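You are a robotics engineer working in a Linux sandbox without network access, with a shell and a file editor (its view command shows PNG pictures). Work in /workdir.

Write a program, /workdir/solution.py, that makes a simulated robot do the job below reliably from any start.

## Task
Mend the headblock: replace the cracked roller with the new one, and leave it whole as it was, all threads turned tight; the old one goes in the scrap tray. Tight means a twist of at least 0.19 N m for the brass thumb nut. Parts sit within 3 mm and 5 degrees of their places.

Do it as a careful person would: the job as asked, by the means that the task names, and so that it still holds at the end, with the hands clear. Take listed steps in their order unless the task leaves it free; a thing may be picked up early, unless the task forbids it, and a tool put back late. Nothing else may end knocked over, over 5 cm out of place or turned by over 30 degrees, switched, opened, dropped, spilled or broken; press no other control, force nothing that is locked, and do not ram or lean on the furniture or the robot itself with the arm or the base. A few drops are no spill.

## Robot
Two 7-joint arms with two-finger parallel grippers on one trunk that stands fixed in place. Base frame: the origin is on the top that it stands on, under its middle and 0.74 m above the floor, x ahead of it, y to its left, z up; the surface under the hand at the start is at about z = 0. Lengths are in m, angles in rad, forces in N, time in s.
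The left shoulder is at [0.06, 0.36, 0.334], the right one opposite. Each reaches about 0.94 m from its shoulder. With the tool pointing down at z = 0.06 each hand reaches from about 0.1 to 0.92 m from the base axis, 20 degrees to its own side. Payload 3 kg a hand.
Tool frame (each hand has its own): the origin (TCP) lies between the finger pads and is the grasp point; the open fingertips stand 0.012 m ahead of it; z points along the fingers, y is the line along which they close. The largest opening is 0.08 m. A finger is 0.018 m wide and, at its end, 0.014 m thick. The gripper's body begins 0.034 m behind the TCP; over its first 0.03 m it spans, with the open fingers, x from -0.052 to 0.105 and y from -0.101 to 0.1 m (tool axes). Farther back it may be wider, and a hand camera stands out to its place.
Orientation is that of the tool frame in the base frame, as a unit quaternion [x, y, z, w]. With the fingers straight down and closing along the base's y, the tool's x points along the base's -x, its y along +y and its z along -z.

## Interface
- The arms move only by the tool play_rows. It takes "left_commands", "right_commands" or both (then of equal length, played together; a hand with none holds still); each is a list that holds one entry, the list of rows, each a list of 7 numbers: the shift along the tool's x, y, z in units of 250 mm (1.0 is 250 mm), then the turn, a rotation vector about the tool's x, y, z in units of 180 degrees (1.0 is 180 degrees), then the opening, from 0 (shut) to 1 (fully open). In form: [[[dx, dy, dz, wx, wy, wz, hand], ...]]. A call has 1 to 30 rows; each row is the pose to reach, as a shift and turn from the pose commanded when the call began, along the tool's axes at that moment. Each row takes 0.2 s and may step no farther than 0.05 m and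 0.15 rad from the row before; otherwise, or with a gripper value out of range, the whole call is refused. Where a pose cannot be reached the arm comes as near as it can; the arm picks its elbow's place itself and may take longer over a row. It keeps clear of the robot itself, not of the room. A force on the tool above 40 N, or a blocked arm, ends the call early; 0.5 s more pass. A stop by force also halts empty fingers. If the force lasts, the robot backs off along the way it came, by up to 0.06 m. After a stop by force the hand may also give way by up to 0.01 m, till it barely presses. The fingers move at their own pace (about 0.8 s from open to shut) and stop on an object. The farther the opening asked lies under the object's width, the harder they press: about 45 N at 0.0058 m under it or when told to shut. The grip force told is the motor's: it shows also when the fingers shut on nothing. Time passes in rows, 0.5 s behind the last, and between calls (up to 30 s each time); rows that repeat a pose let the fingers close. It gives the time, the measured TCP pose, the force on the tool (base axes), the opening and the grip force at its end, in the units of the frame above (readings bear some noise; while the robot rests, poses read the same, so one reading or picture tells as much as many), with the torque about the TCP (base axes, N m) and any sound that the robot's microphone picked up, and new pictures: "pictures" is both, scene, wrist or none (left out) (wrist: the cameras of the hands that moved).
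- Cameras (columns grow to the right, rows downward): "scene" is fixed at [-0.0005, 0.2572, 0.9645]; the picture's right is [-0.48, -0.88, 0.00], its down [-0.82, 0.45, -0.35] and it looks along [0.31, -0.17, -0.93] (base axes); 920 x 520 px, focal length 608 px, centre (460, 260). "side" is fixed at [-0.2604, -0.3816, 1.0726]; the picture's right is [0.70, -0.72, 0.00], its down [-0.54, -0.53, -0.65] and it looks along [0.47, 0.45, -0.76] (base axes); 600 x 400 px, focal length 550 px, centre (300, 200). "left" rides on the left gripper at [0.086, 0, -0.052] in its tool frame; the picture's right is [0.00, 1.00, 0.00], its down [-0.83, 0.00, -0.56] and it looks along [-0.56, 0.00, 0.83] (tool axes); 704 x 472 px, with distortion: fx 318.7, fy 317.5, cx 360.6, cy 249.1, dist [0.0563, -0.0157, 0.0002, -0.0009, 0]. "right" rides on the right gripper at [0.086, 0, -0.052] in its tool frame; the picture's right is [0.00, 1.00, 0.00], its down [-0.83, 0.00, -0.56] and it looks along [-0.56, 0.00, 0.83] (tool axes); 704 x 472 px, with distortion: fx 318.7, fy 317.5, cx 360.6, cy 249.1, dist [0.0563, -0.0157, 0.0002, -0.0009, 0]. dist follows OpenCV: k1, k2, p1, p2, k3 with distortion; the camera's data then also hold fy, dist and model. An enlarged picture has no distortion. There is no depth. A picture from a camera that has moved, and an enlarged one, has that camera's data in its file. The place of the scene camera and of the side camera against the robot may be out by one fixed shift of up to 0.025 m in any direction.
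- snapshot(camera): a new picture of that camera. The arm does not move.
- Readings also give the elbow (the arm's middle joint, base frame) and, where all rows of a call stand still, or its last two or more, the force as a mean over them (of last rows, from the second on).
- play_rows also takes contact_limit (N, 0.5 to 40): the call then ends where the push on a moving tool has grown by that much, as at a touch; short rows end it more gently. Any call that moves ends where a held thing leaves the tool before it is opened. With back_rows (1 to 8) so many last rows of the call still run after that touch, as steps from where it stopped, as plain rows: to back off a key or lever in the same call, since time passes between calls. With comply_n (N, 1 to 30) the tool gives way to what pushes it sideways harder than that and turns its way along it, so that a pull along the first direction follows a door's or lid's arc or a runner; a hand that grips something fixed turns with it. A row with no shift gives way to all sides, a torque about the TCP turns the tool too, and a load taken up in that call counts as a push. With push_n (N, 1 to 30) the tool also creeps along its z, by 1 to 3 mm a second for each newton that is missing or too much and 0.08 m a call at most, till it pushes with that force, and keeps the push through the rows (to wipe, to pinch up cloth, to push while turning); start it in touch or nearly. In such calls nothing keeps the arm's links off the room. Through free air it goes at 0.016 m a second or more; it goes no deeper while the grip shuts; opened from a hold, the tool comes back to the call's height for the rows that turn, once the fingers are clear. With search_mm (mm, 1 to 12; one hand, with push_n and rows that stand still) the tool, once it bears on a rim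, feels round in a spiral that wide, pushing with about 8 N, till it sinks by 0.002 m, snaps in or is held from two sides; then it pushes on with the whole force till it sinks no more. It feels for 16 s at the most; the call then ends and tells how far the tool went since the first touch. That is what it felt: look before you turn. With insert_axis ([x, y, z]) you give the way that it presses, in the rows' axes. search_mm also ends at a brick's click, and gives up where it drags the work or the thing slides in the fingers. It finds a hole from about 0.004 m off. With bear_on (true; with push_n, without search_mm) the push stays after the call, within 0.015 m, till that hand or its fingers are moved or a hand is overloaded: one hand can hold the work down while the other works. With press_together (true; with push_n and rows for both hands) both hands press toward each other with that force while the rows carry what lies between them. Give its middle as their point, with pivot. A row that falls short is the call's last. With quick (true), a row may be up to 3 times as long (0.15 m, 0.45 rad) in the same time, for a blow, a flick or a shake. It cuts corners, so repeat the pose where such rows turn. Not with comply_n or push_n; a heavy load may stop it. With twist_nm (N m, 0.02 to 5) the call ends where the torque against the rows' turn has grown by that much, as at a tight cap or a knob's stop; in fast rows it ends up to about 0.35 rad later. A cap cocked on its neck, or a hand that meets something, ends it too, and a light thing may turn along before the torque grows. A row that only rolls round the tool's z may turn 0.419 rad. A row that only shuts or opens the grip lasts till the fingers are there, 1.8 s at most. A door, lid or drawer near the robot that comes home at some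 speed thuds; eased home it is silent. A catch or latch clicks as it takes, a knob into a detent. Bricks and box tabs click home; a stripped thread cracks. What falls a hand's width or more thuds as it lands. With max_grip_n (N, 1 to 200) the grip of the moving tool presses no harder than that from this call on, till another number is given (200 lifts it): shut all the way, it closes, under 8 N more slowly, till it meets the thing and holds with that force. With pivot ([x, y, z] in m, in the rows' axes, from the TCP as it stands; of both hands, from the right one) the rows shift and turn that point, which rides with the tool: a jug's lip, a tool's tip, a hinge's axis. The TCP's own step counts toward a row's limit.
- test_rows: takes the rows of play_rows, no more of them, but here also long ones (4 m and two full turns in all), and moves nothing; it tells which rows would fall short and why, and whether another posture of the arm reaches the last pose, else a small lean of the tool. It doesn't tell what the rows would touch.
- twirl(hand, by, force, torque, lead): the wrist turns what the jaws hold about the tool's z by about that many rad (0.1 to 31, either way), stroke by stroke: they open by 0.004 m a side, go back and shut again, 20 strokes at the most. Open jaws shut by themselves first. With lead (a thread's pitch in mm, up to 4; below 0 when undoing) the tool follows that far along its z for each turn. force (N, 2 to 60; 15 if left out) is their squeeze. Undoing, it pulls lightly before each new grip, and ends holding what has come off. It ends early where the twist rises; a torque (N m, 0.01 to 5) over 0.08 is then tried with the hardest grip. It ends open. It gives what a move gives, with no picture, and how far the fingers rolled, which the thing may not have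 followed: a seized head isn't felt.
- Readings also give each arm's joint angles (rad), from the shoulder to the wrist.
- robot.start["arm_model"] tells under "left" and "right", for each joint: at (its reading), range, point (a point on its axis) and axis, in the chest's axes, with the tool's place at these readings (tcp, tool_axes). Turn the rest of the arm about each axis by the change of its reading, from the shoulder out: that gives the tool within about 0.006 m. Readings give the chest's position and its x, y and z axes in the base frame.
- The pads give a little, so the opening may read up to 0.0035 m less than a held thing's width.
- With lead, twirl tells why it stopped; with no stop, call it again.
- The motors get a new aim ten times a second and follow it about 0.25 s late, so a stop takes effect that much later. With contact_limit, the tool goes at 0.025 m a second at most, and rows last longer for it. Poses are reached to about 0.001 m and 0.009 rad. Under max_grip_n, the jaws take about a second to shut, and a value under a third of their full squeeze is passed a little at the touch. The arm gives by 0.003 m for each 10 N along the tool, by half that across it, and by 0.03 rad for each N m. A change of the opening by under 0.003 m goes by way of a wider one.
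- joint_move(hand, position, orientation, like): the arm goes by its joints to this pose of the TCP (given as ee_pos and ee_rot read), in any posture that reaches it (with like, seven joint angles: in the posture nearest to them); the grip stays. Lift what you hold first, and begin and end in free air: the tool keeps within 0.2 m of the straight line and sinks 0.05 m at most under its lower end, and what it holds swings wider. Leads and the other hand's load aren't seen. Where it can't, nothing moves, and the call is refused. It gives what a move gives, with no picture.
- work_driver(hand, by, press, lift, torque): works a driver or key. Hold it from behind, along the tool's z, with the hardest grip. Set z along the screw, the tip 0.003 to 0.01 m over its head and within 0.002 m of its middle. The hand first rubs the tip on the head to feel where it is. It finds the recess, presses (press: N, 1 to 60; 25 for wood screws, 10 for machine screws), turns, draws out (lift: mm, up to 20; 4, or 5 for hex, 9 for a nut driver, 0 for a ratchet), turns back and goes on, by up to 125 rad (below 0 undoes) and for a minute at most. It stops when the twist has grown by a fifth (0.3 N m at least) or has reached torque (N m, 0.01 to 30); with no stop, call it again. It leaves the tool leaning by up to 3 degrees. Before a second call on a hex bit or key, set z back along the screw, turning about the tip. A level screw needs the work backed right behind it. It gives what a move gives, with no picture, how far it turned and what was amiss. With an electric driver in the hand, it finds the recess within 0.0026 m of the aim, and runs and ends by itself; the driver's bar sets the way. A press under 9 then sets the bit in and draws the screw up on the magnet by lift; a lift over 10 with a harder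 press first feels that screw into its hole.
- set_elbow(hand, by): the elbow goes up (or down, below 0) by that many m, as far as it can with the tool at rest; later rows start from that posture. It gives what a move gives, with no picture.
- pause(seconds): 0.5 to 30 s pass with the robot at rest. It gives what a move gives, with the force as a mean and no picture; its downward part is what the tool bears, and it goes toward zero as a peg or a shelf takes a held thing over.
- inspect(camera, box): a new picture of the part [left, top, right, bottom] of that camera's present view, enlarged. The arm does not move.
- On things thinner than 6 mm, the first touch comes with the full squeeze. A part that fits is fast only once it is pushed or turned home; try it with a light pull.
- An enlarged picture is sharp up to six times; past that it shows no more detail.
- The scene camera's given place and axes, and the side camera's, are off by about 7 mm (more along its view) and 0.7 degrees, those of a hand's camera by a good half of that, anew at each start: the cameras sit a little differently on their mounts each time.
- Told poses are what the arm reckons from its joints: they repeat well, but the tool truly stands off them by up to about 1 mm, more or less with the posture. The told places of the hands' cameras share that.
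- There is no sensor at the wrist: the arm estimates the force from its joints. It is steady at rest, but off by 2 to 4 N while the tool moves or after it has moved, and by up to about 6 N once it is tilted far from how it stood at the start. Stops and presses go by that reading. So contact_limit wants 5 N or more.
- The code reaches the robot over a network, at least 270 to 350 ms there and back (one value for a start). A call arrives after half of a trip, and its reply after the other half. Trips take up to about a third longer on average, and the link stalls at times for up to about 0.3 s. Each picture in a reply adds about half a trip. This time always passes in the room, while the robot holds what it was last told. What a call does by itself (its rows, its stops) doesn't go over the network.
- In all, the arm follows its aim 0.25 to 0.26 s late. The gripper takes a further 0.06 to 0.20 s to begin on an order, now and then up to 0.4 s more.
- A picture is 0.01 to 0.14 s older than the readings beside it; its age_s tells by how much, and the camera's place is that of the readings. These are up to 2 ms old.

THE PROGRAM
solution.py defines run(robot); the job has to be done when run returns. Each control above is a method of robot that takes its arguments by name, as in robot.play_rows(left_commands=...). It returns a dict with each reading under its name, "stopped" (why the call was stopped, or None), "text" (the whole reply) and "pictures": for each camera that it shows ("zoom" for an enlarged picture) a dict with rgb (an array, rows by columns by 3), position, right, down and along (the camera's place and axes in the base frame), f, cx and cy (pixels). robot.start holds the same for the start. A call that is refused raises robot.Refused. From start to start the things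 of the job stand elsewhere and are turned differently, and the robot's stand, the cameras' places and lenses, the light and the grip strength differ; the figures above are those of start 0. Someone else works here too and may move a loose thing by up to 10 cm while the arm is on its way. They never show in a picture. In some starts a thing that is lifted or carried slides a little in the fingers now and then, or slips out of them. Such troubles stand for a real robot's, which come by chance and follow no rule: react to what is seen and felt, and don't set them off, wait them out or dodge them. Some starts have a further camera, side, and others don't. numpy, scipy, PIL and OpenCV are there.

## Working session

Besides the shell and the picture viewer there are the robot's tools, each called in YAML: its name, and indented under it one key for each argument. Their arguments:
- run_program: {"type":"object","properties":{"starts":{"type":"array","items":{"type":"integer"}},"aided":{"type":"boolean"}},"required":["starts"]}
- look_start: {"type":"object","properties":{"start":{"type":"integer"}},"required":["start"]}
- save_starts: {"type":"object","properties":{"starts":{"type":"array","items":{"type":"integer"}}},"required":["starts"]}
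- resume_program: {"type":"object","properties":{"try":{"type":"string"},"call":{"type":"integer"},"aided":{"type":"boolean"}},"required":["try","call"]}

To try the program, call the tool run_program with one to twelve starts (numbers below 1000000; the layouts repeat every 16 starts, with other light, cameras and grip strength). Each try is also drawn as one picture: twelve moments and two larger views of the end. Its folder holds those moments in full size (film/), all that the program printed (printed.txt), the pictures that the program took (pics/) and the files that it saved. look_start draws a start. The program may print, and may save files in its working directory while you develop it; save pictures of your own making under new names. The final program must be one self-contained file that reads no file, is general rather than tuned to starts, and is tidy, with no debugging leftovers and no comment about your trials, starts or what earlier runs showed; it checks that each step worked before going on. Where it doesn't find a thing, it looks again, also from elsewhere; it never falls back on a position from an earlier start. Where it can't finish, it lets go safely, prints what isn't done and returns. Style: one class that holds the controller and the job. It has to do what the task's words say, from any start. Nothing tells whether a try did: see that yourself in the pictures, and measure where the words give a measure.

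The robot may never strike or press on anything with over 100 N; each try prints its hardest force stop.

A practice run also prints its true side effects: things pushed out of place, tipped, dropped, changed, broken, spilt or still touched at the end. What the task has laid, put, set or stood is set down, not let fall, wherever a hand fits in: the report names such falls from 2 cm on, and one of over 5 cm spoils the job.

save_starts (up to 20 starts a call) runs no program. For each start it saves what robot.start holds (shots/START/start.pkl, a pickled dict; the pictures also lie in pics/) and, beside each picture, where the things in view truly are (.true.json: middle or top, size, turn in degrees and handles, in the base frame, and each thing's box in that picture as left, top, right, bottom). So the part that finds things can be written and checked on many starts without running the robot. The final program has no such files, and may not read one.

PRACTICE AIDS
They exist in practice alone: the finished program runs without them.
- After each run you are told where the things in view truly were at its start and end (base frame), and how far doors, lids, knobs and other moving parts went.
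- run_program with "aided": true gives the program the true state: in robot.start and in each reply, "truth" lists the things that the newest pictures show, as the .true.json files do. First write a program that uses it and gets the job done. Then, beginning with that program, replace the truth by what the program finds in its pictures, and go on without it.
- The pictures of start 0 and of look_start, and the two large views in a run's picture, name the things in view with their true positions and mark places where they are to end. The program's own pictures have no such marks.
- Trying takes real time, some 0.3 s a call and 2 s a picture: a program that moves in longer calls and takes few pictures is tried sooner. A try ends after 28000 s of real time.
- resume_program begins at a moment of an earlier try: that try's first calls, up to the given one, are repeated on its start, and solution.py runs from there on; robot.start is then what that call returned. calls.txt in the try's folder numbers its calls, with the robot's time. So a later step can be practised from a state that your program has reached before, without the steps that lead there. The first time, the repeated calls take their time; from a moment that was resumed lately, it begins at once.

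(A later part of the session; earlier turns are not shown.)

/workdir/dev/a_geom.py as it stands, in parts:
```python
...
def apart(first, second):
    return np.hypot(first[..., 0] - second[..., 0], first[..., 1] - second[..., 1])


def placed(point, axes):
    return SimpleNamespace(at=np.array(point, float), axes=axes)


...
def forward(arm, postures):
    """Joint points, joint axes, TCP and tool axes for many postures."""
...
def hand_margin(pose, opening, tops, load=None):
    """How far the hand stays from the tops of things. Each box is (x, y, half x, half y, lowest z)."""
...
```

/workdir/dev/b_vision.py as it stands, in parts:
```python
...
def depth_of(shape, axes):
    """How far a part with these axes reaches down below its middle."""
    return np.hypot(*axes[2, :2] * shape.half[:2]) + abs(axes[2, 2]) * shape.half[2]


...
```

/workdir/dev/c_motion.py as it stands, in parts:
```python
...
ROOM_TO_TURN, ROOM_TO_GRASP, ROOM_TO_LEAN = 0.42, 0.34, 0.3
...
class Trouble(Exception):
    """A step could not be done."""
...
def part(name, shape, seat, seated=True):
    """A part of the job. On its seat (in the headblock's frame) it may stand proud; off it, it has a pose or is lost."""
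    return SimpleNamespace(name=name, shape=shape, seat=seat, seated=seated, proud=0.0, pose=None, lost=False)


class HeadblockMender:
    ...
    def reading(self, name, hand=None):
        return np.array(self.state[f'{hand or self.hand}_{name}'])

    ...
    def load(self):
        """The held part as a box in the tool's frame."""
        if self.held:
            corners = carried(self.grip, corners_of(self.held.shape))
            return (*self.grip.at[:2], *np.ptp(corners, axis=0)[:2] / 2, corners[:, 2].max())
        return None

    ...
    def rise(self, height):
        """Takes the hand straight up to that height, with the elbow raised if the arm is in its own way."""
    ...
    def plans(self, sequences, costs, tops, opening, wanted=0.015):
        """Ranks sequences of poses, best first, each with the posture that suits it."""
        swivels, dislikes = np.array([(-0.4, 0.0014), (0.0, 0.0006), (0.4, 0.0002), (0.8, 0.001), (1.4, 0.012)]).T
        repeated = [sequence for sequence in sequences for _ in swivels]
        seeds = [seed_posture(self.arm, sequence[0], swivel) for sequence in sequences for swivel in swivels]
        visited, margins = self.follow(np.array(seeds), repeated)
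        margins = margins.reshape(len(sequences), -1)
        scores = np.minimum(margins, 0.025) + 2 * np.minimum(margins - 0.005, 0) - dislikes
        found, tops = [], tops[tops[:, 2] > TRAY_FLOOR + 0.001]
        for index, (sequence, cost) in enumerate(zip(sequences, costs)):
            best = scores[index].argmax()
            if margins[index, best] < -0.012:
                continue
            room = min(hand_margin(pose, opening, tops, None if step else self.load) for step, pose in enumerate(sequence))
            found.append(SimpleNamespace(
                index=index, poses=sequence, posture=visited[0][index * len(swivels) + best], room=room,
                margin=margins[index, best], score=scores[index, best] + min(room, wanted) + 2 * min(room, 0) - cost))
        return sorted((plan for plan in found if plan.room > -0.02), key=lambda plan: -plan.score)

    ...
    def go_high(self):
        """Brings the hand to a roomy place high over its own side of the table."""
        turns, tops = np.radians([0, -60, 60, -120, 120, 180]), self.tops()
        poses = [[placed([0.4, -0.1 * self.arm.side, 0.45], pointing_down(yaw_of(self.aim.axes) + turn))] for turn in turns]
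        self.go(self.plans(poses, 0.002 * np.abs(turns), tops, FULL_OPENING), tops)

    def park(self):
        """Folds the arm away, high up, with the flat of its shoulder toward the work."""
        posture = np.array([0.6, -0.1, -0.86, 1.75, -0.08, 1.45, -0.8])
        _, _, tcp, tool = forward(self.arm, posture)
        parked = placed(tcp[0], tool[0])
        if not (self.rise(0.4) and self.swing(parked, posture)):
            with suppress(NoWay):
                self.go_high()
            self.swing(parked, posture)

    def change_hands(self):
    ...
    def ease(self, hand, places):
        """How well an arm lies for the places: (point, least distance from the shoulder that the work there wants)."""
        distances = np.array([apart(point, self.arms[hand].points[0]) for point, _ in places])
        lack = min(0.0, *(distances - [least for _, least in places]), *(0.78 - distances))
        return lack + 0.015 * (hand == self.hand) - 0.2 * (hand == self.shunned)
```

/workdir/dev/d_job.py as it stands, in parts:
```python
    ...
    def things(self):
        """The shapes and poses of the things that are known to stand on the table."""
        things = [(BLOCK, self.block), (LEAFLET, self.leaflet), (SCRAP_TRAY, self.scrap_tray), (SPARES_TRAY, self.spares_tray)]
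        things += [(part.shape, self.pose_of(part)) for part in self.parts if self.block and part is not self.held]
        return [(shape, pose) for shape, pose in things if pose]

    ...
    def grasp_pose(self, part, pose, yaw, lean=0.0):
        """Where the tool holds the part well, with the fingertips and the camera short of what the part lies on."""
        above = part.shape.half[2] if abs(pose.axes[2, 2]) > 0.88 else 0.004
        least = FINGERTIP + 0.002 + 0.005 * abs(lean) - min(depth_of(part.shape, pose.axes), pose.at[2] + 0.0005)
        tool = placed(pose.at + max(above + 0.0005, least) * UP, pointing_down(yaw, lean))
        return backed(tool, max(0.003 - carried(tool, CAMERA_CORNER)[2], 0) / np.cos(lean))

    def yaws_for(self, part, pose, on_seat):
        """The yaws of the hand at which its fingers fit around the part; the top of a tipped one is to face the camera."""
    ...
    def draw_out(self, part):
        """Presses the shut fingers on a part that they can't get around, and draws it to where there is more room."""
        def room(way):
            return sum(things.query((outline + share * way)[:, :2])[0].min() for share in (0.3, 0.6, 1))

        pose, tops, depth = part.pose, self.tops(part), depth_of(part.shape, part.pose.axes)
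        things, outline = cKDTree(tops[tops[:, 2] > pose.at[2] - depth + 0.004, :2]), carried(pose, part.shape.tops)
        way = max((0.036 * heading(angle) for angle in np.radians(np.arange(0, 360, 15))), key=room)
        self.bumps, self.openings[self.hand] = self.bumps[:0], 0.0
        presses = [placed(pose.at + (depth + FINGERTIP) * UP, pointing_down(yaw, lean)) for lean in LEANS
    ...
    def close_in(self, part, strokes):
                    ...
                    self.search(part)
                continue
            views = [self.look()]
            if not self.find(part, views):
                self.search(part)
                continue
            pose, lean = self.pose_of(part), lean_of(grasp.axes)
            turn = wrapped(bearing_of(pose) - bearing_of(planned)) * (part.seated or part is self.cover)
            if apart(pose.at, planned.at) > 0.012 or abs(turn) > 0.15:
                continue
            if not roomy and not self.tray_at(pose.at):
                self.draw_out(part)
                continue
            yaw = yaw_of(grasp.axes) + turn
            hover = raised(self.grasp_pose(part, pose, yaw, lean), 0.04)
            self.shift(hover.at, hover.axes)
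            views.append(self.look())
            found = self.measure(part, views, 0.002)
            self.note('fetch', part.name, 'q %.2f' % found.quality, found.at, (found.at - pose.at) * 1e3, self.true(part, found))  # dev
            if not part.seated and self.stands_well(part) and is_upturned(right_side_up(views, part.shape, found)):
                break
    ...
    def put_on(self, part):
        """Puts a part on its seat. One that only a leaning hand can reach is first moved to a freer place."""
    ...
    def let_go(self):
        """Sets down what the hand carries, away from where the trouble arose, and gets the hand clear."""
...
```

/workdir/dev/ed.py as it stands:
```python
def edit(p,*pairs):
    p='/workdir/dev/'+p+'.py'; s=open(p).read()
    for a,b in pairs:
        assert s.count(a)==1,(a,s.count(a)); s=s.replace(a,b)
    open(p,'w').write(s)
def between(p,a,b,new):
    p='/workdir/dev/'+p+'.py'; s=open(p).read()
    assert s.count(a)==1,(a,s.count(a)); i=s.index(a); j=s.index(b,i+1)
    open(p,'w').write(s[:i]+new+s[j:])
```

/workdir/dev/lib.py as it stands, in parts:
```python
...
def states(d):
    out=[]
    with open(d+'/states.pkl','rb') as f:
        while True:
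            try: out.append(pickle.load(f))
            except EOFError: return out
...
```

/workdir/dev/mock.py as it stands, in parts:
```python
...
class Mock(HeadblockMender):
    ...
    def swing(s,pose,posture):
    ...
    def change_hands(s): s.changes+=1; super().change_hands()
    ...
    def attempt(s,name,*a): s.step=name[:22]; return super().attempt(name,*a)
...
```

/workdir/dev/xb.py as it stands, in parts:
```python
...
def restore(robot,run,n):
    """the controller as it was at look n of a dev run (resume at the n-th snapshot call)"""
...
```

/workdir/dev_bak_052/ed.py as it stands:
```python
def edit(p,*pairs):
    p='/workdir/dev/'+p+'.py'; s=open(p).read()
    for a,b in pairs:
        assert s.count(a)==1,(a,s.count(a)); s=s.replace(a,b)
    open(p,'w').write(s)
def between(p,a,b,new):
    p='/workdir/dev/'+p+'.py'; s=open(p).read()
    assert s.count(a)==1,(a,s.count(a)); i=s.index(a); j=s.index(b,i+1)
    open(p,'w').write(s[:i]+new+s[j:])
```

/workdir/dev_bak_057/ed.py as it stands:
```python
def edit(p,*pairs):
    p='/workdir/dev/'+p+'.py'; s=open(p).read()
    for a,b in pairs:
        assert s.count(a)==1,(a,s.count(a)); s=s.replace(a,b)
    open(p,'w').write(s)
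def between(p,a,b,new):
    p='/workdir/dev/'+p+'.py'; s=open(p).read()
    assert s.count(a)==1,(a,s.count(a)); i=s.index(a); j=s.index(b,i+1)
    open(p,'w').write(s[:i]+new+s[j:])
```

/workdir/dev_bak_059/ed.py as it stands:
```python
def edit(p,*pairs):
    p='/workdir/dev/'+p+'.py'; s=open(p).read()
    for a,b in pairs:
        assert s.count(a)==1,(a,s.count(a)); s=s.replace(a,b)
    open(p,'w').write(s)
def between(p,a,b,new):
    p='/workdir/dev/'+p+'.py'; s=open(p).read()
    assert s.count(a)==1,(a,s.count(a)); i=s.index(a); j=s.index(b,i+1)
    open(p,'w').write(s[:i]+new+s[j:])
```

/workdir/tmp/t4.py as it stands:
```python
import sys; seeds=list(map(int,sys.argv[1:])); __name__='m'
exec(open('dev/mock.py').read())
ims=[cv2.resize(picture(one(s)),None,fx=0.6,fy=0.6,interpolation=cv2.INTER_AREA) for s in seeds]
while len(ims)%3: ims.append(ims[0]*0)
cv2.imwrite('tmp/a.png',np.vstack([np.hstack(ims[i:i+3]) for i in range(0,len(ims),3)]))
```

```bash
cd /workdir; grep -v sight tmp/mock/3.txt | awk '/STEP do up the second/{f=1} f' | head -40 | cut -c1-170; echo; grep -B14 -A10 -m1 SHORT tmp/mock/9.txt | grep -v sight | cut -c1-170
```

```text
530 STEP do up the second nut
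543 NOSWING [-1.666  0.554  2.705  2.301 -0.444  1.836 -0.43 ] [ 0.6  -0.1  -0.86  1.75 -0.08  1.45 -0.8 ]
543 plan 0 margin 0.100 room 0.186 [0.4  0.1  0.45] yaw -90 lean 0.00
549 NOSWING [-1.636  0.564  2.468  2.184 -0.344  1.426 -0.607] [ 0.6  -0.1  -0.86  1.75 -0.08  1.45 -0.8 ]
549 HAND right
553 NOSWING [-1.175  0.87   2.228  2.149 -0.65   1.61  -0.33 ] [ 0.349 -0.434  0.394  2.305  0.171  1.245 -0.131]
553 plan 1 margin 0.017 room 0.017 [ 0.36  -0.25   0.015] yaw 26 lean 0.00
558 fetch nut q 1.00 [ 0.36  -0.25   0.007] [0. 0. 0.] 
562 lower gap 0.0 off [0. 0.] [0. 0. 0.]
563 shut 38 0.025500000000000002 0.1 [0. 0. 0.]
566 plan 5 margin 0.067 room 0.002 [0.232 0.103 0.072] yaw 26 lean 0.00
569 stud q 1.00 [0.232 0.103 0.   ] [0. 0.]
573 lower gap 0.0 off [0. 0.] [0. 0. 0.]
574 plan 0 margin 0.027 room 0.049 [0.232 0.103 0.072] yaw -87 lean 0.00
584 fetch nut q 1.00 [0.232 0.103 0.065] [0. 0. 0.] 
588 lower gap 0.0 off [0. 0.] [0. 0. 0.]
590 shut 38 0.025500000000000002 0.1 [0. 0. 0.]
606 regrip 0.025500000000000002 [0.232 0.103 0.073] [0. 0. 0.] 0.0
621 regrip 0.025500000000000002 [0.232 0.103 0.073] [0. 0. 0.] 0.0
632 swing 4.71238898038469 reach 0.49
636 seated nut q 1.00 [0. 0. 0.] tilt 0.0 
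636 STEP see that the cracked roller is still in the tray
641 NOSWING [-0.272  0.997  1.594  2.307 -1.111  1.213  1.905] [ 0.317 -0.581  0.493  2.335 -0.133  1.678 -0.869]
641 TROUBLE the camera gets no view of the table
642 STEP see that the cracked roller is still in the tray
648 NOSWING [-0.272  0.997  1.594  2.307 -1.111  1.213  1.905] [ 0.317 -0.581  0.493  2.335 -0.133  1.678 -0.869]
648 TROUBLE the camera gets no view of the table
649 STEP see that the cracked roller is still in the tray
654 NOSWING [-0.272  0.997  1.594  2.307 -1.111  1.213  1.905] [ 0.317 -0.581  0.493  2.335 -0.133  1.678 -0.869]
654 TROUBLE the camera gets no view of the table
655 STEP see that the cracked roller is still in the tray
661 NOSWING [-0.272  0.997  1.594  2.307 -1.111  1.213  1.905] [ 0.317 -0.581  0.493  2.335 -0.133  1.678 -0.869]
661 TROUBLE the camera gets no view of the table
662 STEP see that the cracked roller is still in the tray
667 NOSWING [-0.272  0.997  1.594  2.307 -1.111  1.213  1.905] [ 0.317 -0.581  0.493  2.335 -0.133  1.678 -0.869]
667 TROUBLE the camera gets no view of the table
668 STEP see that the cracked roller is still in the tray
673 NOSWING [-0.272  0.997  1.594  2.307 -1.111  1.213  1.905] [ 0.317 -0.581  0.493  2.335 -0.133  1.678 -0.869]
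673 TROUBLE the camera gets no view of the table
675 STEP see that the cracked roller is still in the tray

84 plan 7 margin 0.018 room 0.025 [ 0.187 -0.065  0.072] yaw 84 lean 0.00
88 NOSWING [ 1.56  -0.568 -0.265  2.658 -0.164  1.041 -1.428] [-0.469  0.447  1.711  2.534 -0.648  0.787 -3.061]
88 plan 9 margin 0.026 room 0.029 [ 0.187 -0.065  0.072] yaw 129 lean 0.00
92 NOSWING [ 1.56  -0.568 -0.265  2.658 -0.164  1.041 -1.428] [-0.469  0.447  1.711  2.534 -0.648  0.787 -2.275]
92 plan 8 margin 0.026 room 0.029 [ 0.187 -0.065  0.072] yaw 107 lean 0.00
96 NOSWING [ 1.56  -0.568 -0.265  2.658 -0.164  1.041 -1.428] [-0.469  0.447  1.711  2.534 -0.648  0.787 -2.668]
96 plan 11 margin 0.026 room 0.029 [ 0.187 -0.065  0.072] yaw 175 lean 0.00
100 NOSWING [ 1.56  -0.568 -0.265  2.658 -0.164  1.041 -1.428] [-0.469  0.446  1.711  2.534 -0.648  0.787 -1.49 ]
103 fetch nut q 1.00 [ 0.187 -0.065  0.065] [0. 0. 0.] 
107 lower gap 0.0 off [0. 0.] [0. 0. 0.]
109 shut 48 0.025500000000000002 0.1 [0. 0. 0.]
118 regrip 0.025500000000000002 [ 0.187 -0.065  0.073] [0. 0. 0.] 0.0
128 regrip 0.025500000000000002 [ 0.187 -0.065  0.073] [0. 0. 0.] 0.0
133 swing 2.356194490192345 reach 0.44
136 SHORT [ 0.187 -0.065  0.082]
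138 SHORT [ 0.187 -0.065  0.082]
140 lower gap 0.0 off [0. 0.] [0. 0. 0.]
141 TROUBLE the nut sticks
143 STEP take off the first nut
155 plan 6 margin 0.026 room 0.029 [ 0.187 -0.065  0.072] yaw 62 lean 0.00
160 fetch nut q 1.00 [ 0.187 -0.065  0.065] [0. 0. 0.] 
165 lower gap 0.0 off [0. 0.] [0. 0. 0.]
166 shut 48 0.025500000000000002 0.1 [0. 0. 0.]
180 regrip 0.025500000000000002 [ 0.187 -0.065  0.073] [0. 0. 0.] 0.0
193 regrip 0.025500000000000002 [ 0.187 -0.065  0.073] [0. 0. 0.] 0.0
```

```bash
cd /workdir; grep -c REFUSAL runs/05[2479]_start*/log.txt | grep -v ":0"; python3 - <<'EOF'
import pickle,glob,numpy as np
np.set_printoptions(precision=2,suppress=True,linewidth=200)
for d in sorted(glob.glob('/workdir/runs/05[79]_start*')):
    f=open(d+'/states.pkl','rb'); Q=[];
    import __main__
    while True:
        try: k=pickle.load(f)
        except EOFError: break
        Q.append(k['state'][k['hand']+'_joint angles'])
    Q=np.array(Q); print(d[-12:],int(d[-3:])%16,len(Q),'q3>1.3:',(abs(Q[:,2])>1.3).sum(),'max',abs(Q[:,2]).max().round(2),'min q4',Q[:,3].min().round(2))
EOF
grep -B3 -A3 REFUSAL runs/059_start278/log.txt | cut -c1-160
```

```text
runs/054_start259/log.txt:4
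runs/057_start262/log.txt:1
runs/057_start266/log.txt:2
runs/057_start267/log.txt:1
runs/059_start278/log.txt:1
057_start254 14 88 q3>1.3: 0 max 1.28 min q4 1.23
057_start255 15 90 q3>1.3: 0 max 1.16 min q4 1.1
057_start256 0 88 q3>1.3: 4 max 2.44 min q4 1.74
057_start257 1 90 q3>1.3: 0 max 1.18 min q4 1.7
057_start258 2 90 q3>1.3: 0 max 1.11 min q4 1.62
057_start261 5 91 q3>1.3: 0 max 1.24 min q4 1.09
057_start262 6 108 q3>1.3: 1 max 1.65 min q4 1.82
057_start263 7 92 q3>1.3: 0 max 1.29 min q4 1.63
057_start264 8 96 q3>1.3: 0 max 1.18 min q4 0.99
057_start265 9 106 q3>1.3: 0 max 1.24 min q4 1.3
057_start266 10 128 q3>1.3: 0 max 1.19 min q4 0.47
057_start267 11 91 q3>1.3: 1 max 1.61 min q4 1.6
059_start268 12 107 q3>1.3: 4 max 2.3 min q4 1.14
059_start269 13 96 q3>1.3: 7 max 2.29 min q4 0.99
059_start270 14 90 q3>1.3: 0 max 1.27 min q4 1.23
059_start271 15 127 q3>1.3: 17 max 2.34 min q4 1.13
059_start272 0 90 q3>1.3: 4 max 2.48 min q4 1.75
059_start273 1 100 q3>1.3: 0 max 1.18 min q4 1.7
059_start274 2 117 q3>1.3: 0 max 1.3 min q4 1.62
059_start275 3 104 q3>1.3: 14 max 2.31 min q4 1.63
059_start276 4 94 q3>1.3: 6 max 2.3 min q4 1.76
059_start277 5 90 q3>1.3: 0 max 1.23 min q4 1.44
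059_start278 6 88 q3>1.3: 1 max 1.44 min q4 1.83
059_start279 7 105 q3>1.3: 1 max 1.31 min q4 1.81
551.7 lower gap 0.1 off [ 0. -0.] [-0.2 -0.8 -0.5]
553.5 shut 38 0.031 39.8 [-0.6 -0.7 -0.3]
555.6 plan 19 margin 0.029 room 0.010 [ 0.2835 -0.1702  0.0307] yaw 180 lean 0.20
557.3 REFUSAL joint_move it found no way there; nothing moved
561.1 look 42 [ 0.2835 -0.1703  0.0669] [ 0.8 -0.2]
561.1 grip cracked roller q 0.93 [ 0.6928  0.0858  0.1684 -0.021  -0.0919 -0.0005] w 0.031 
565.7 stop stopped in row 10 (right hand): the force on the tool changed by as much as was asked; the commanded pose now lies on the row's line, as far along as
```

```bash
cd /workdir; sed -i 's/(1.4, 0.012)\]/(1.4, 0.025)]/' dev/c_motion.py; REAL=1 python3 dev/mock.py 0 16 2 > tmp/mockA.txt 2>&1 &  REAL=1 python3 /workdir/dev/mock.py 1 16 2 > /workdir/tmp/mockB.txt 2>&1; wait; cd /workdir; sort -n tmp/mockA.txt tmp/mockB.txt | sed -E 's/roller \[[^]]*\]//' | cut -c1-260; grep -c "1.4, 0.025" dev/c_motion.py
```

```text
0 OK  block 0.311 0.155 -96  swings [6, 6, 6, 6] hands 0 short 0 nosw 0 drawn 0 elb 0 {} [] 0 12s
1 OK  block 0.308 0.093 -122  swings [6, 6, 6, 6] hands 0 short 3 nosw 1 drawn 0 elb 1 {} [] 0 12s
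2 OK  block 0.366 0.168 -88  swings [6, 6, 4, 6] hands 0 short 0 nosw 1 drawn 0 elb 0 {} [] 0 13s
3 FAIL block 0.236 0.025 -87  swings [6, 6, 6, 6] hands 6 short 0 nosw 17 drawn 0 elb 0 {} ['see that the cracked roller is still in the tray: the camera gets no view of the table.'] 8 14s
4 OK  block 0.337 -0.009 -89  swings [6, 6, 6, 6] hands 4 short 3 nosw 3 drawn 0 elb 1 {} [] 0 14s
5 OK  block 0.216 0.125 -92  swings [6, 6, 6, 6] hands 0 short 0 nosw 1 drawn 0 elb 0 {} [] 0 15s
6 OK  block 0.165 0.107 -70  swings [6, 1, 5, 1] hands 0 short 6 nosw 0 drawn 0 elb 3 {} [] 0 13s
7 OK  block 0.165 0.152 -85  swings [6, 1, 5, 1] hands 0 short 0 nosw 0 drawn 0 elb 0 {} [] 0 12s
8 OK  block 0.211 0.114 -103  swings [6, 6, 5, 6] hands 0 short 0 nosw 0 drawn 0 elb 0 {} [] 0 12s
9 OK  block 0.164 0.010 -73  swings [4, 1, 6, 1] hands 4 short 0 nosw 4 drawn 0 elb 0 {} [] 0 15s
10 OK  block 0.215 0.032 -118  swings [5, 6, 6, 6] hands 6 short 5 nosw 1 drawn 0 elb 2 {} [] 0 14s
11 OK  block 0.258 0.101 -130  swings [6, 6, 6, 5] hands 0 short 0 nosw 4 drawn 0 elb 0 {} [] 0 13s
12 OK  block 0.250 0.123 -80  swings [6, 6, 6, 6] hands 0 short 0 nosw 0 drawn 0 elb 0 {} [] 0 12s
13 OK  block 0.303 -0.039 -137  swings [6, 6, 6, 6] hands 3 short 0 nosw 0 drawn 0 elb 0 {} [] 0 13s
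14 OK  block 0.267 0.136 -106  swings [6, 6, 6, 6] hands 0 short 0 nosw 1 drawn 0 elb 0 {} [] 0 13s
15 OK  block 0.213 0.116 -76  swings [6, 2, 6, 2] hands 0 short 3 nosw 0 drawn 0 elb 1 {} [] 0 13s
1
```

```bash
cd /workdir; export REAL=1 MOVE=1; python3 dev/mock.py 16 64 2 > tmp/mockA.txt 2>&1 &  python3 dev/mock.py 17 64 2 > tmp/mockB.txt 2>&1; wait; sort -n tmp/mockA.txt tmp/mockB.txt | sed -E 's/roller \[[^]]*\]//' | cut -c1-250 | grep -v "{} \[\] 0"
```

```text
16 OK  block 0.311 0.155 -96  swings [6, 6, 6, 6] hands 0 short 0 nosw 0 drawn 0 elb 0 {'leaflet': (-0.001, 'do up the second nut'), 'shirt2': (-0.012, 'put the cover on')} [] 0 14s
19 OK  block 0.236 0.025 -87  swings [6, 6, 6, 6] hands 6 short 0 nosw 9 drawn 1 elb 0 {'leaflet': (-0.004, 'put the cover on')} [] 0 17s
20 OK  block 0.337 -0.009 -89  swings [6, 6, 6, 6] hands 4 short 0 nosw 1 drawn 0 elb 0 {'tile': (-0.007, 'put the cover on')} [] 0 14s
21 OK  block 0.216 0.125 -92  swings [6, 6, 6, 6] hands 0 short 0 nosw 1 drawn 1 elb 0 {'shirt2': (-0.0, 'do up the second nut')} [] 0 16s
23 OK  block 0.165 0.152 -85  swings [6, 1, 5, 1] hands 0 short 0 nosw 0 drawn 0 elb 0 {'shirt2': (-0.013, 'put the cover on')} [] 0 15s
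25 OK  block 0.164 0.010 -73  swings [4, 1, 6, 1] hands 4 short 0 nosw 4 drawn 0 elb 0 {'leaflet': (0.0, 'put the cover on')} [] 0 17s
26 OK  block 0.215 0.032 -118  swings [5, 6, 5, 6, 6] hands 6 short 7 nosw 3 drawn 1 elb 2 {'leaflet': (-0.005, 'put the cover on')} ['do up the first nut: stroke short.'] 1 18s
27 FAIL block 0.258 0.101 -130  swings [6, 6] hands 0 short 0 nosw 2 drawn 8 elb 0 {} ['put the new roller on: the arm finds no way to the new roller.'] 8 16s
28 OK  block 0.250 0.123 -80  swings [6, 6, 6, 6] hands 0 short 3 nosw 0 drawn 0 elb 1 {'leaflet': (-0.002, 'put the new roller on'), 'shirt': (-0.003, 'do up the second nut')} [] 0 13s
29 OK  block 0.303 -0.039 -137  swings [6, 6, 6, 6] hands 3 short 0 nosw 1 drawn 2 elb 0 {'leaflet': (-0.001, 'do up the first nut')} [] 0 16s
30 OK  block 0.267 0.136 -106  swings [6, 6, 6, 6] hands 2 short 0 nosw 2 drawn 2 elb 0 {} ['put the cover on: the arm finds no way to the cover.'] 1 16s
31 FAIL block 0.213 0.116 -76  swings [6, 2] hands 0 short 0 nosw 0 drawn 4 elb 0 {'leaflet': (-0.012, 'put the new roller on'), 'spares': (-0.01, 'put the new roller on'), 'shirt': (-0.002, 'put the new roller on')} ['  File "mock_src", line 1194, i
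36 OK  block 0.337 -0.009 -89  swings [6, 6, 6, 6] hands 4 short 0 nosw 1 drawn 0 elb 0 {'tile': (-0.01, 'put the cover on')} [] 0 14s
37 OK  block 0.216 0.125 -92  swings [6, 6, 6, 6] hands 0 short 0 nosw 1 drawn 2 elb 0 {'leaflet': (-0.001, 'do up the first nut')} [] 0 17s
39 OK  block 0.165 0.152 -85  swings [6, 1, 5, 1] hands 2 short 0 nosw 0 drawn 1 elb 0 {'scrap': (0.0, 'put the new roller on'), 'shirt2': (-0.011, 'put the cover on')} ['put the cover on: the arm finds no way to the cover.', 'put the cover on: the c
44 OK  block 0.250 0.123 -80  swings [6, 6, 6, 6] hands 2 short 0 nosw 0 drawn 1 elb 0 {} ['do up the second nut: the arm finds no way to the nut.'] 2 16s
46 OK  block 0.267 0.136 -106  swings [6, 6, 6, 6] hands 0 short 0 nosw 2 drawn 0 elb 0 {'leaflet': (-0.001, 'put the cover on')} [] 0 15s
49 OK  block 0.308 0.093 -122  swings [6, 6, 6, 6] hands 0 short 3 nosw 2 drawn 1 elb 1 {'leaflet': (-0.004, 'put the new roller on')} [] 0 15s
52 FAIL block 0.337 -0.009 -89  swings [6, 6] hands 2 short 0 nosw 1 drawn 4 elb 0 {} ['  File "mock_src", line 1194, in find_fallen', '  File "mock_src", line 1551, in recover', '  File "mock_src", line 1872, in attempt', '  File "mock_src", line 24
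53 OK  block 0.216 0.125 -92  swings [6, 6, 6, 6] hands 0 short 0 nosw 1 drawn 0 elb 0 {'leaflet': (-0.007, 'put the cover on')} [] 0 16s
55 OK  block 0.165 0.152 -85  swings [6, 1, 5, 1] hands 0 short 0 nosw 0 drawn 1 elb 0 {'leaflet': (-0.001, 'put the cover on')} [] 0 15s
58 OK  block 0.215 0.032 -118  swings [5, 6, 6, 6] hands 6 short 5 nosw 1 drawn 1 elb 2 {'leaflet': (-0.004, 'put the cover on')} [] 0 16s
60 OK  block 0.250 0.123 -80  swings [6, 6, 6, 6] hands 0 short 0 nosw 0 drawn 0 elb 0 {'leaflet': (-0.001, 'put the new roller on')} [] 0 13s
61 OK  block 0.303 -0.039 -137  swings [6, 6, 6, 6] hands 3 short 0 nosw 0 drawn 0 elb 0 {'leaflet': (-0.001, 'do up the second nut')} [] 0 13s
62 OK  block 0.267 0.136 -106  swings [6, 6, 6, 6] hands 0 short 0 nosw 1 drawn 1 elb 0 {'scrap': (-0.002, 'put the cover on'), 'shirt2': (-0.005, 'put the cover on')} [] 0 17s
63 OK  block 0.213 0.116 -76  swings [6, 2, 6, 2] hands 2 short 0 nosw 2 drawn 3 elb 0 {} ['put the cover on: the arm finds no way to the cover.'] 1 17s
```

```bash
cd /workdir; export REAL=1 MOVE=1; for s in 27 31 52; do grep -E "MOVED|DRAWN|TROUBLE|HAND" tmp/mock/$s.txt | grep -A9 "MOVED" | tail -n +1 | head -14 | cut -c1-120; echo; done; python3 tmp/t4.py 27 31 52 | cut -c1-60; grep -v sight tmp/mock/3.txt | grep -E "NOSWING|HAND|STEP" | head -30 | cut -c1-150
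```

```text
321 MOVED new roller [0.175 0.375 0.01 ]
324 TROUBLE the arm finds no way to the new roller
345 TROUBLE the arm finds no way to the new roller
366 TROUBLE the arm finds no way to the new roller
387 TROUBLE the arm finds no way to the new roller
407 TROUBLE the arm finds no way to the new roller
429 TROUBLE the arm finds no way to the new roller
449 TROUBLE the arm finds no way to the new roller
470 TROUBLE the arm finds no way to the new roller

286 MOVED new roller [0.414 0.393 0.01 ]
302 DRAWN [0.414 0.393 0.01 ] [0.409 0.411 0.01 ]
320 DRAWN [0.404 0.428 0.01 ] [0.386 0.428 0.01 ]
334 DRAWN [0.368 0.428 0.01 ] [0.386 0.428 0.01 ]
348 DRAWN [0.404 0.428 0.01 ] [0.386 0.428 0.01 ]
348 TROUBLE the new roller does not lie as it seemed to
369 TROUBLE 'str' object has no attribute 'told'
386 TROUBLE 'str' object has no attribute 'told'
404 TROUBLE 'str' object has no attribute 'told'
423 TROUBLE 'str' object has no attribute 'told'

332 MOVED new roller [0.195 0.212 0.01 ]
372 MOVED cover [0.416 0.214 0.005]
392 DRAWN [0.416 0.214 0.005] [0.4   0.205 0.005]
410 DRAWN [0.385 0.196 0.005] [0.4   0.205 0.005]
429 DRAWN [0.416 0.214 0.005] [0.4   0.205 0.005]
447 DRAWN [0.385 0.196 0.005] [0.4   0.205 0.005]
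447 TROUBLE the cover does not lie as it seemed to
473 TROUBLE 'str' object has no attribute 'told'
498 TROUBLE 'str' object has no attribute 'told'
523 TROUBLE 'str' object has no attribute 'told'
548 TROUBLE 'str' object has no attribute 'told'

27 FAIL block 0.258 0.101 -130 roller [0.235 0.309 0.014] sw
31 FAIL block 0.213 0.116 -76 roller [0.332 0.354 0.01 ] swi
52 FAIL block 0.337 -0.009 -89 roller [0.235 0.133 0.01 ] sw
0 STEP find the headblock
31 STEP take off the first nut
51 HAND left
132 STEP take off the second nut
148 HAND right
212 NOSWING [-0.326  0.833  1.653  2.301 -0.937  1.155 -3.288] [ 1.415  0.035 -0.     2.298 -0.     0.809  1.939]
227 STEP take off the cover
269 STEP look into the headblock
283 STEP put the cracked roller in the scrap tray
306 NOSWING [-1.089  1.331  2.334  2.478 -0.805  1.799 -2.087] [ 0.6  -0.1  -0.86  1.75 -0.08  1.45 -0.8 ]
312 NOSWING [-0.917  1.151  2.207  2.113 -0.863  1.828 -2.233] [ 0.6  -0.1  -0.86  1.75 -0.08  1.45 -0.8 ]
312 HAND left
341 STEP put the new roller on
351 HAND right
355 NOSWING [-0.917  1.151  2.207  2.113 -0.863  1.828 -2.233] [ 0.349 -0.434  0.394  2.305  0.171  1.245 -0.131]
382 STEP put the cover on
427 STEP do up the first nut
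444 NOSWING [-0.271  0.354  1.578  1.817 -0.394  1.514 -0.172] [ 0.6  -0.1  -0.86  1.75 -0.08  1.45 -0.8 ]
450 NOSWING [-1.175  0.87   2.228  2.149 -0.65   1.61  -0.33 ] [ 0.6  -0.1  -0.86  1.75 -0.08  1.45 -0.8 ]
450 HAND left
530 STEP do up the second nut
543 NOSWING [-1.666  0.554  2.705  2.301 -0.444  1.836 -0.43 ] [ 0.6  -0.1  -0.86  1.75 -0.08  1.45 -0.8 ]
549 NOSWING [-1.636  0.564  2.468  2.184 -0.344  1.426 -0.607] [ 0.6  -0.1  -0.86  1.75 -0.08  1.45 -0.8 ]
549 HAND right
553 NOSWING [-1.175  0.87   2.228  2.149 -0.65   1.61  -0.33 ] [ 0.349 -0.434  0.394  2.305  0.171  1.245 -0.131]
636 STEP see that the cracked roller is still in the tray
641 NOSWING [-0.272  0.997  1.594  2.307 -1.111  1.213  1.905] [ 0.317 -0.581  0.493  2.335 -0.133  1.678 -0.869]
642 STEP see that the cracked roller is still in the tray
648 NOSWING [-0.272  0.997  1.594  2.307 -1.111  1.213  1.905] [ 0.317 -0.581  0.493  2.335 -0.133  1.678 -0.869]
649 STEP see that the cracked roller is still in the tray
```

View /workdir/tmp/a.png

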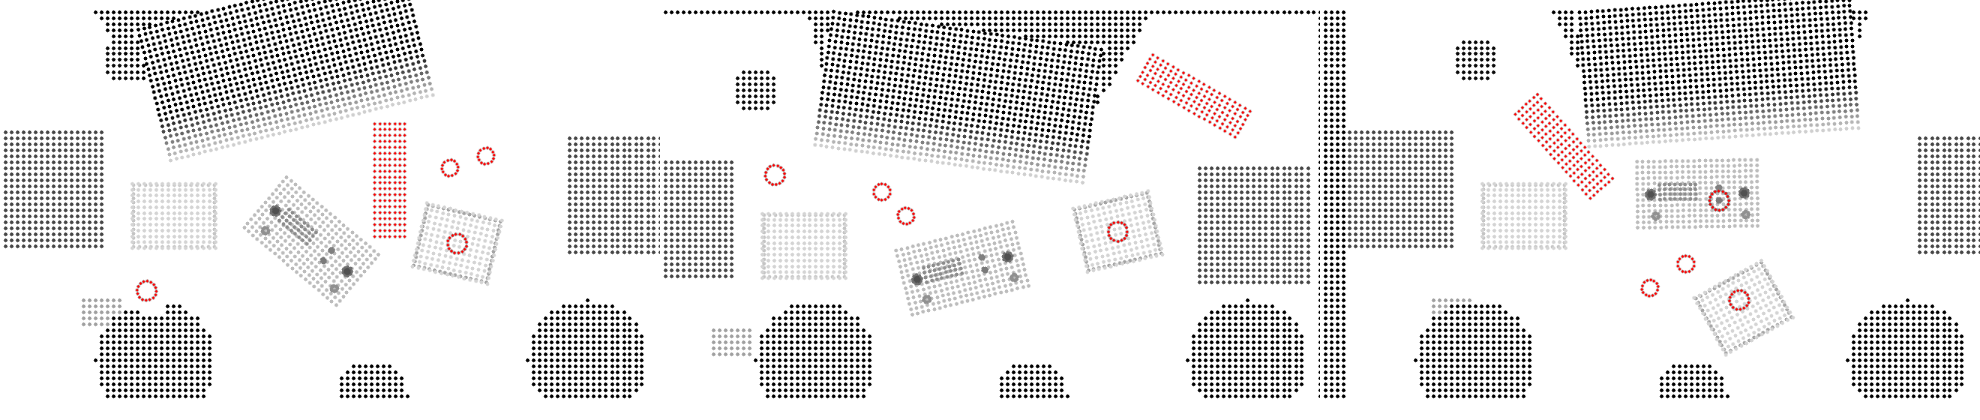

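```bash
cd /workdir; cat > tmp/p6.py <<'EOF'
import sys; sys.path.insert(0,'dev')
from ed import *
edit('c_motion',
("""        posture = np.array([0.6, -0.1, -0.86, 1.75, -0.08, 1.45, -0.8])
        _, _, tcp, tool = forward(self.arm, posture)
        parked = placed(tcp[0], tool[0])
        if not (self.rise(0.4) and self.swing(parked, posture)):
            with suppress(NoWay):
                self.go_high()
            self.swing(parked, posture)
""","""        def take(posture):
            _, _, tcp, tool = forward(self.arm, posture)
            return self.swing(placed(tcp[0], tool[0]), posture)

        parked = np.array([0.6, -0.1, -0.86, 1.75, -0.08, 1.45, -0.8])
        if not (self.rise(0.4) and take(parked)):
            with suppress(NoWay):
                self.go_high()
            upright = np.where([1, 0, 1, 0, 0, 0, 1], self.reading('joint angles'), parked)
            take(upright)
            take(parked)
"""))
edit('d_job',
("""        def room(way):
            return sum(things.query((outline + share * way)[:, :2])[0].min() for share in (0.3, 0.6, 1))

        pose, tops, depth = part.pose, self.tops(part), depth_of(part.shape, part.pose.axes)
""","""        def room(way):
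            to_slide = sum(min(things.query((outline + share * way)[:, :2])[0].min(), 0.012) for share in (0.3, 0.6, 1))
            return to_slide + max(hand_margin(placed(grasp.at + way, grasp.axes), 2 * part.shape.half[1], tops) for grasp in grasps)

        pose, tops, depth = part.pose, self.tops(part), depth_of(part.shape, part.pose.axes)
        grasps = [self.grasp_pose(part, pose, yaw) for yaw in self.yaws_for(part, pose, False)]
"""),
("""            if apart(pose.at, planned.at) > 0.012 or abs(turn) > 0.15:
                continue
            if not roomy""","""            if apart(pose.at, planned.at) > 0.012 or abs(turn) > 0.15:
                if self.ease(self.hand, [(pose.at, ROOM_TO_LEAN)]) < 0:
                    raise Trouble(f'the {part.name} now lies out of easy reach')
                continue
            if not roomy"""))
EOF
python3 tmp/p6.py; unset REAL MOVE; (REAL=1 python3 dev/mock.py 3 4; for s in 31 52; do REAL=1 MOVE=1 python3 dev/mock.py $s $((s+1)); done) > tmp/mockA.txt 2>&1 & (for s in 305 309 203 229; do MOVE=1 python3 dev/mock.py $s $((s+1)); done) > tmp/mockB.txt 2>&1; wait; cat tmp/mockA.txt tmp/mockB.txt | sed -E 's/roller \[[^]]*\]//' | cut -c1-250
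```

```text
3 OK  block 0.236 0.025 -87  swings [6, 6, 6, 6] hands 6 short 0 nosw 2 drawn 0 elb 0 {} [] 0 13s
31 OK  block 0.213 0.116 -76  swings [6, 2, 6, 2] hands 2 short 0 nosw 0 drawn 0 elb 0 {'shirt': (-0.0, 'put the new roller on')} ['put the new roller on: the new roller now lies out of easy reach.'] 1 15s
52 OK  block 0.337 -0.009 -89  swings [6, 6, 6, 6] hands 4 short 0 nosw 1 drawn 2 elb 0 {'spares': (-0.0, 'put the cover on')} [] 0 15s
305 FAIL block 0.184 0.090 -104  swings [1, 6] hands 0 short 0 nosw 0 drawn 4 elb 0 {'leaflet': (-0.012, 'take off the cover'), 'shirt2': (-0.003, 'take off the cover')} ['  File "mock_src", line 1198, in find_fallen', '  File "mock_src", line 1559, 
309 OK  block 0.177 0.027 -89  swings [4, 6, 5, 6] hands 6 short 7 nosw 8 drawn 2 elb 2 {'tile': (-0.014, 'put the cover on'), 'shirt': (-0.003, 'put the cover on')} ['put the cover on: the arm finds no way there.', 'put the cover on: the arm finds n
203 OK  block 0.228 0.079 -101  swings [6, 6, 6, 6] hands 2 short 0 nosw 0 drawn 2 elb 0 {'leaflet': (-0.009, 'do up the second nut')} ['put the cover on: the arm finds no way to the cover.'] 1 18s
229 OK  block 0.266 0.159 -79  swings [6, 6, 6, 5] hands 2 short 10 nosw 2 drawn 1 elb 5 {} ['put the cover on: the arm finds no way to the cover.'] 2 19s
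```

```bash
cd /workdir; sed -i 's/return to_slide + max(hand_margin/return 2 * to_slide + max(hand_margin/' dev/d_job.py; cat dev/xb.py | head -24; cat dev/callof; grep -n -E " look |TROUBLE|STEP" runs/059_start279/log.txt | awk '/STEP do up the first/{f=1} f' | head -14; dev/callof 059_start279 | tr ' ' '\n' | sed -n 68,80p | tr '\n' ' '; (python3 dev/mock.py 400 440 2 > tmp/mockA.txt 2>&1 &) ; (REAL=1 MOVE=1 python3 dev/mock.py 64 96 > tmp/mockB.txt 2>&1 &)
```

```text
def bare(robot,layout,hand='right',opening=0.0):
    import pickle
    m=HeadblockMender.__new__(HeadblockMender)
    st=pickle.load(open(f'/workdir/shots/{layout}/start.pkl','rb'))
    m.robot=robot; m.state=robot.start; m.hand=hand
    m.arms={h:read_arm(st,h) for h in SIDE}
    m.aims={h:m.measured(h) for h in SIDE}; m.openings={h:opening for h in SIDE}; m.held=None; m.doubt={h:1 for h in SIDE}
    np.set_printoptions(precision=2,suppress=True,linewidth=200)
    return m

def restore(robot,run,n):
    """the controller as it was at look n of a dev run (resume at the n-th snapshot call)"""
    import pickle
    S=[]
    with open(f'/workdir/runs/{run}/states.pkl','rb') as f:
        with suppress(EOFError):
            while True: S.append(pickle.load(f))
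    st=[s for s in S if s['shot']==n][0]
    m=HeadblockMender.__new__(HeadblockMender); m.squeeze=None; m.bumps=np.zeros((0,3)); m.offsets={h:np.zeros(3) for h in SIDE}; m.camera_log={h:[] for h in SIDE}; m.__dict__.update(st); m.robot=robot; m.views=[]
    if 'tools' not in st: m.take_readings(m.state)
    m.empty=np.unpackbits(st['empty'])[:ROOM[...,0].size].reshape(ROOM.shape[:3]).astype(bool)
    start=pickle.load(open(f'/workdir/shots/{int(run.split("start")[1])%16}/start.pkl','rb'))
    m.arms={h:read_arm(start,h) for h in SIDE}
#!/bin/bash
# callof run : looks with their call numbers and the step they belong to
paste <(grep snapshot /workdir/runs/$1/calls.txt | cut -d' ' -f1) <(awk '/ STEP /{s=$0; sub(/^[0-9.]+ STEP /,"",s)} $2=="look"{print $3, $1, s}' /workdir/runs/$1/log.txt) | awk '{k=$0; sub(/^[0-9]+\t[0-9]+ [0-9.]+ /,"",k); if(k!=p) printf "\n%s:",k; p=k; printf " look%s@%s",$2,$1}'; echo
267:767.9 STEP do up the first nut
268:774.2 look 63 [0.2796 0.0503 0.3603] [-0.8 -0.4]
269:778.5 look 64 [ 0.3    -0.1501  0.4204] [-0.8 -0.4]
270:781.8 look 65 [0.3002 0.1206 0.3997] [-0.8 -0.4]
275:787.3 look 66 [0.3012 0.1296 0.1358] [-0.8 -0.4]
277:789.3 look 67 [0.2998 0.1302 0.0545] [-0.8 -0.4]
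280:791.8 look 68 [0.3001 0.13   0.1344] [-0.8 -0.4]
283:799.3 look 69 [0.256  0.0819 0.1355] [-0.8 -0.4]
285:801.2 look 70 [0.2555 0.0831 0.0551] [-0.8 -0.4]
291:806.2 TROUBLE the fingers meet something beside the nut
292:807.8 STEP do up the first nut
293:811.8 look 71 [0.2797 0.0499 0.3599] [-0.8 -0.4]
294:816.1 look 72 [ 0.3002 -0.151   0.4191] [-0.8 -0.4]
295:819.2 look 73 [0.3    0.1202 0.4004] [-0.8 -0.4]
look38@268 look39@271 look40@274 look41@276 look42@283 look43@290 put the new roller on: look44@294 look45@297 
```

```bash
cd /workdir; dev/callof 059_start279 | grep "do up the first"; sed -n 24,50p dev/xb.py; cat > dev/x2.py <<'EOF'
def run(robot):
    m = restore(robot, '059_start279', 69)
    print(m.attempt('nut', lambda: m.put_on(m.nuts[0])), [(p.name, p.seated, p.lost, p.pose and p.pose.at) for p in m.parts])
    m.let_go()
    m.change_hands()
    m.change_hands()
EOF
dev/xp
```

```text
do up the first nut: look63@358 look64@361 look65@364 look66@367 look67@369 look68@372 look69@375 look70@377 look71@385 look72@388 look73@391 look74@394 look75@402 look76@405 look77@413 look78@417 look79@419 look80@426 look81@433 look82@435 look83@442 look84@448 look85@450 look86@560 look87@562
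    m.arms={h:read_arm(start,h) for h in SIDE}
    for p in m.parts: p.shape={'nut':NUT,'cover':COVER,'cracked roller':OLD_ROLLER,'new roller':NEW_ROLLER}[p.name]
    np.set_printoptions(precision=3,suppress=True,linewidth=200)
    return m

def drop_test(m,part,cases):
    """cases: (tag, function giving the point, lean)"""
    for tag,where,yaw,lean in cases:
        t0=m.state['time_s']; m.note('CASE',tag)
        def carry():
            m.choose_hand((m.pose_of(part).at,ROOM_TO_GRASP)); m.fetch(part); m.lift()
            point=where(); tops=m.tops()
            yaws=np.radians(np.arange(0,360,45)) if yaw is None else bearing_of(m.block)+yaw+np.array([0,np.pi])
            poses=[[placed(point-pointing_down(y,lean)@m.grip.at,pointing_down(y,lean))] for y in yaws]
            m.go(m.plans(poses,[0.001*abs(wrapped(y-yaw_of(m.aim.axes))) for y in yaws],tops,0.05),tops)
            with suppress(Trouble):
                w=float(m.reading('gripper_width'))+0.005
                m.play([m.aim]*6,[w]*4+[0.0]*2,touching=True)
                m.play([m.aim]*2,[0.0]*2,touching=True)
            m.let_go()
        if not m.attempt('carry',carry): break
        t1=m.state['time_s']
        m.survey(); m.find_block(m.views,0.25)
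        ok=m.attempt('recover',lambda:None)
        m.look()
        print(tag,'OK' if ok else 'FAILED','%.0f+%.0f s'%(t1-t0,m.state['time_s']-t1),'seated' if part.seated else part.pose.at,m.true(part,m.pose_of(part)),flush=True)
        if not ok: break
```

resume_program:
  try: "059_start279"
  call: 375

```text
start 279: the program ran to its end; ended at 853 s after 31 calls; force stops 0; side effects: none; picture: runs/060_start279/film.png
truly, at the start (base frame, m): headblock middle [0.165, 0.152, 0.035], turned -85.0 degrees; new roller middle [0.357, 0.175, 0.01], turned -49.0 degrees; head cover middle [0.165, 0.152, 0.053], turned -85.0 degrees; brass thumb nut middle [0.158, 0.23, 0.065], turned -85.0 degrees; brass thumb nut middle [0.172, 0.074, 0.065], turned -85.0 degrees; cracked roller middle [0.156, 0.115, 0.034], turned -85.0 degrees; scrap tray top [0.32, -0.002, 0.004], turned 0.0 degrees; headblock leaflet middle [0.541, 0.1, 0.133], turned -98.0 degrees; green tile block middle [0.56, 0.46, 0.048], turned 89.0 degrees; green tour shirt middle [0.343, 0.591, 0.032], its own corners (two of the hem, then the upper outer ends) [[0.264, 0.587, 0.001], [0.336, 0.595, 0.001], [0.392, 0.493, 0.001], [0.288, 0.668, 0.001]], the middle of its top edge [0.427, 0.569, 0.005], 20% lying open; scrap tray middle [0.32, -0.002, 0.014], turned 0.0 degrees; step one key middle [0.443, 0.789, 0.123], slid to -0.0 (shut 0.0, open 0.003); step two key middle [0.485, 0.789, 0.123], slid to -0.0 (shut 0.0, open 0.003); step three key middle [0.527, 0.789, 0.123], slid to -0.0 (shut 0.0, open 0.003); green spares tray middle [0.318, 0.375, 0.006], turned -88.0 degrees; step four key middle [0.569, 0.789, 0.123], slid to -0.0 (shut 0.0, open 0.003)
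truly, at the end (base frame, m): headblock middle [0.165, 0.152, 0.035], turned -84.0 degrees; new roller middle [0.157, 0.116, 0.034], turned -84.0 degrees; head cover middle [0.166, 0.152, 0.053], turned -84.0 degrees; brass thumb nut middle [0.256, 0.082, 0.007], turned -158.0 degrees; brass thumb nut middle [0.173, 0.075, 0.071], turned -106.0 degrees; cracked roller middle [0.321, 0.0, 0.014], turned -115.0 degrees; scrap tray top [0.32, -0.002, 0.004], turned 0.0 degrees; headblock leaflet middle [0.541, 0.1, 0.133], turned -98.0 degrees; scrap tray middle [0.32, -0.002, 0.014], turned 0.0 degrees; green tile block middle [0.56, 0.46, 0.048], turned 89.0 degrees; step four key middle [0.569, 0.789, 0.123], slid to -0.0 (shut 0.0, open 0.003)
truly, parts that move: step one key slides from 0 (shut) to 3 (open) mm: -0 at the start, -0 to -0 on the way, -0 at the end; step two key slides from 0 (shut) to 3 (open) mm: -0 at the start, -0 to -0 on the way, -0 at the end; step three key slides from 0 (shut) to 3 (open) mm: -0 at the start, -0 to -0 on the way, -0 at the end; step four key slides from 0 (shut) to 3 (open) mm: -0 at the start, -0 to -0 on the way, -0 at the end; step five key slides from 0 (shut) to 3 (open) mm: -0 at the start, -0 to -0 on the way, -0 at the end
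True [('nut', False, np.False_, array([0.2557, 0.0823, 0.007 ])), ('nut', True, np.False_, array([0.1722, 0.0748, 0.071 ])), ('cover', True, np.False_, array([0.1643, 0.1525, 0.0518])), ('cracked roller', False, np.False_, array([0.3201, 0.0003, 0.014 ])), ('new roller', True, np.False_, array([0.1558, 0.116 , 0.0342]))]
```

```bash
cd /workdir; cat > dev/x2.py <<'EOF'
def run(robot):
    m = restore(robot, '059_start279', 69)
    print(m.attempt('nut', lambda: m.put_on(m.parts[0])), [(p.name, p.seated, p.lost, p.pose and p.pose.at) for p in m.parts])
    m.let_go()
EOF
dev/xp
```

```text
(no output)
```

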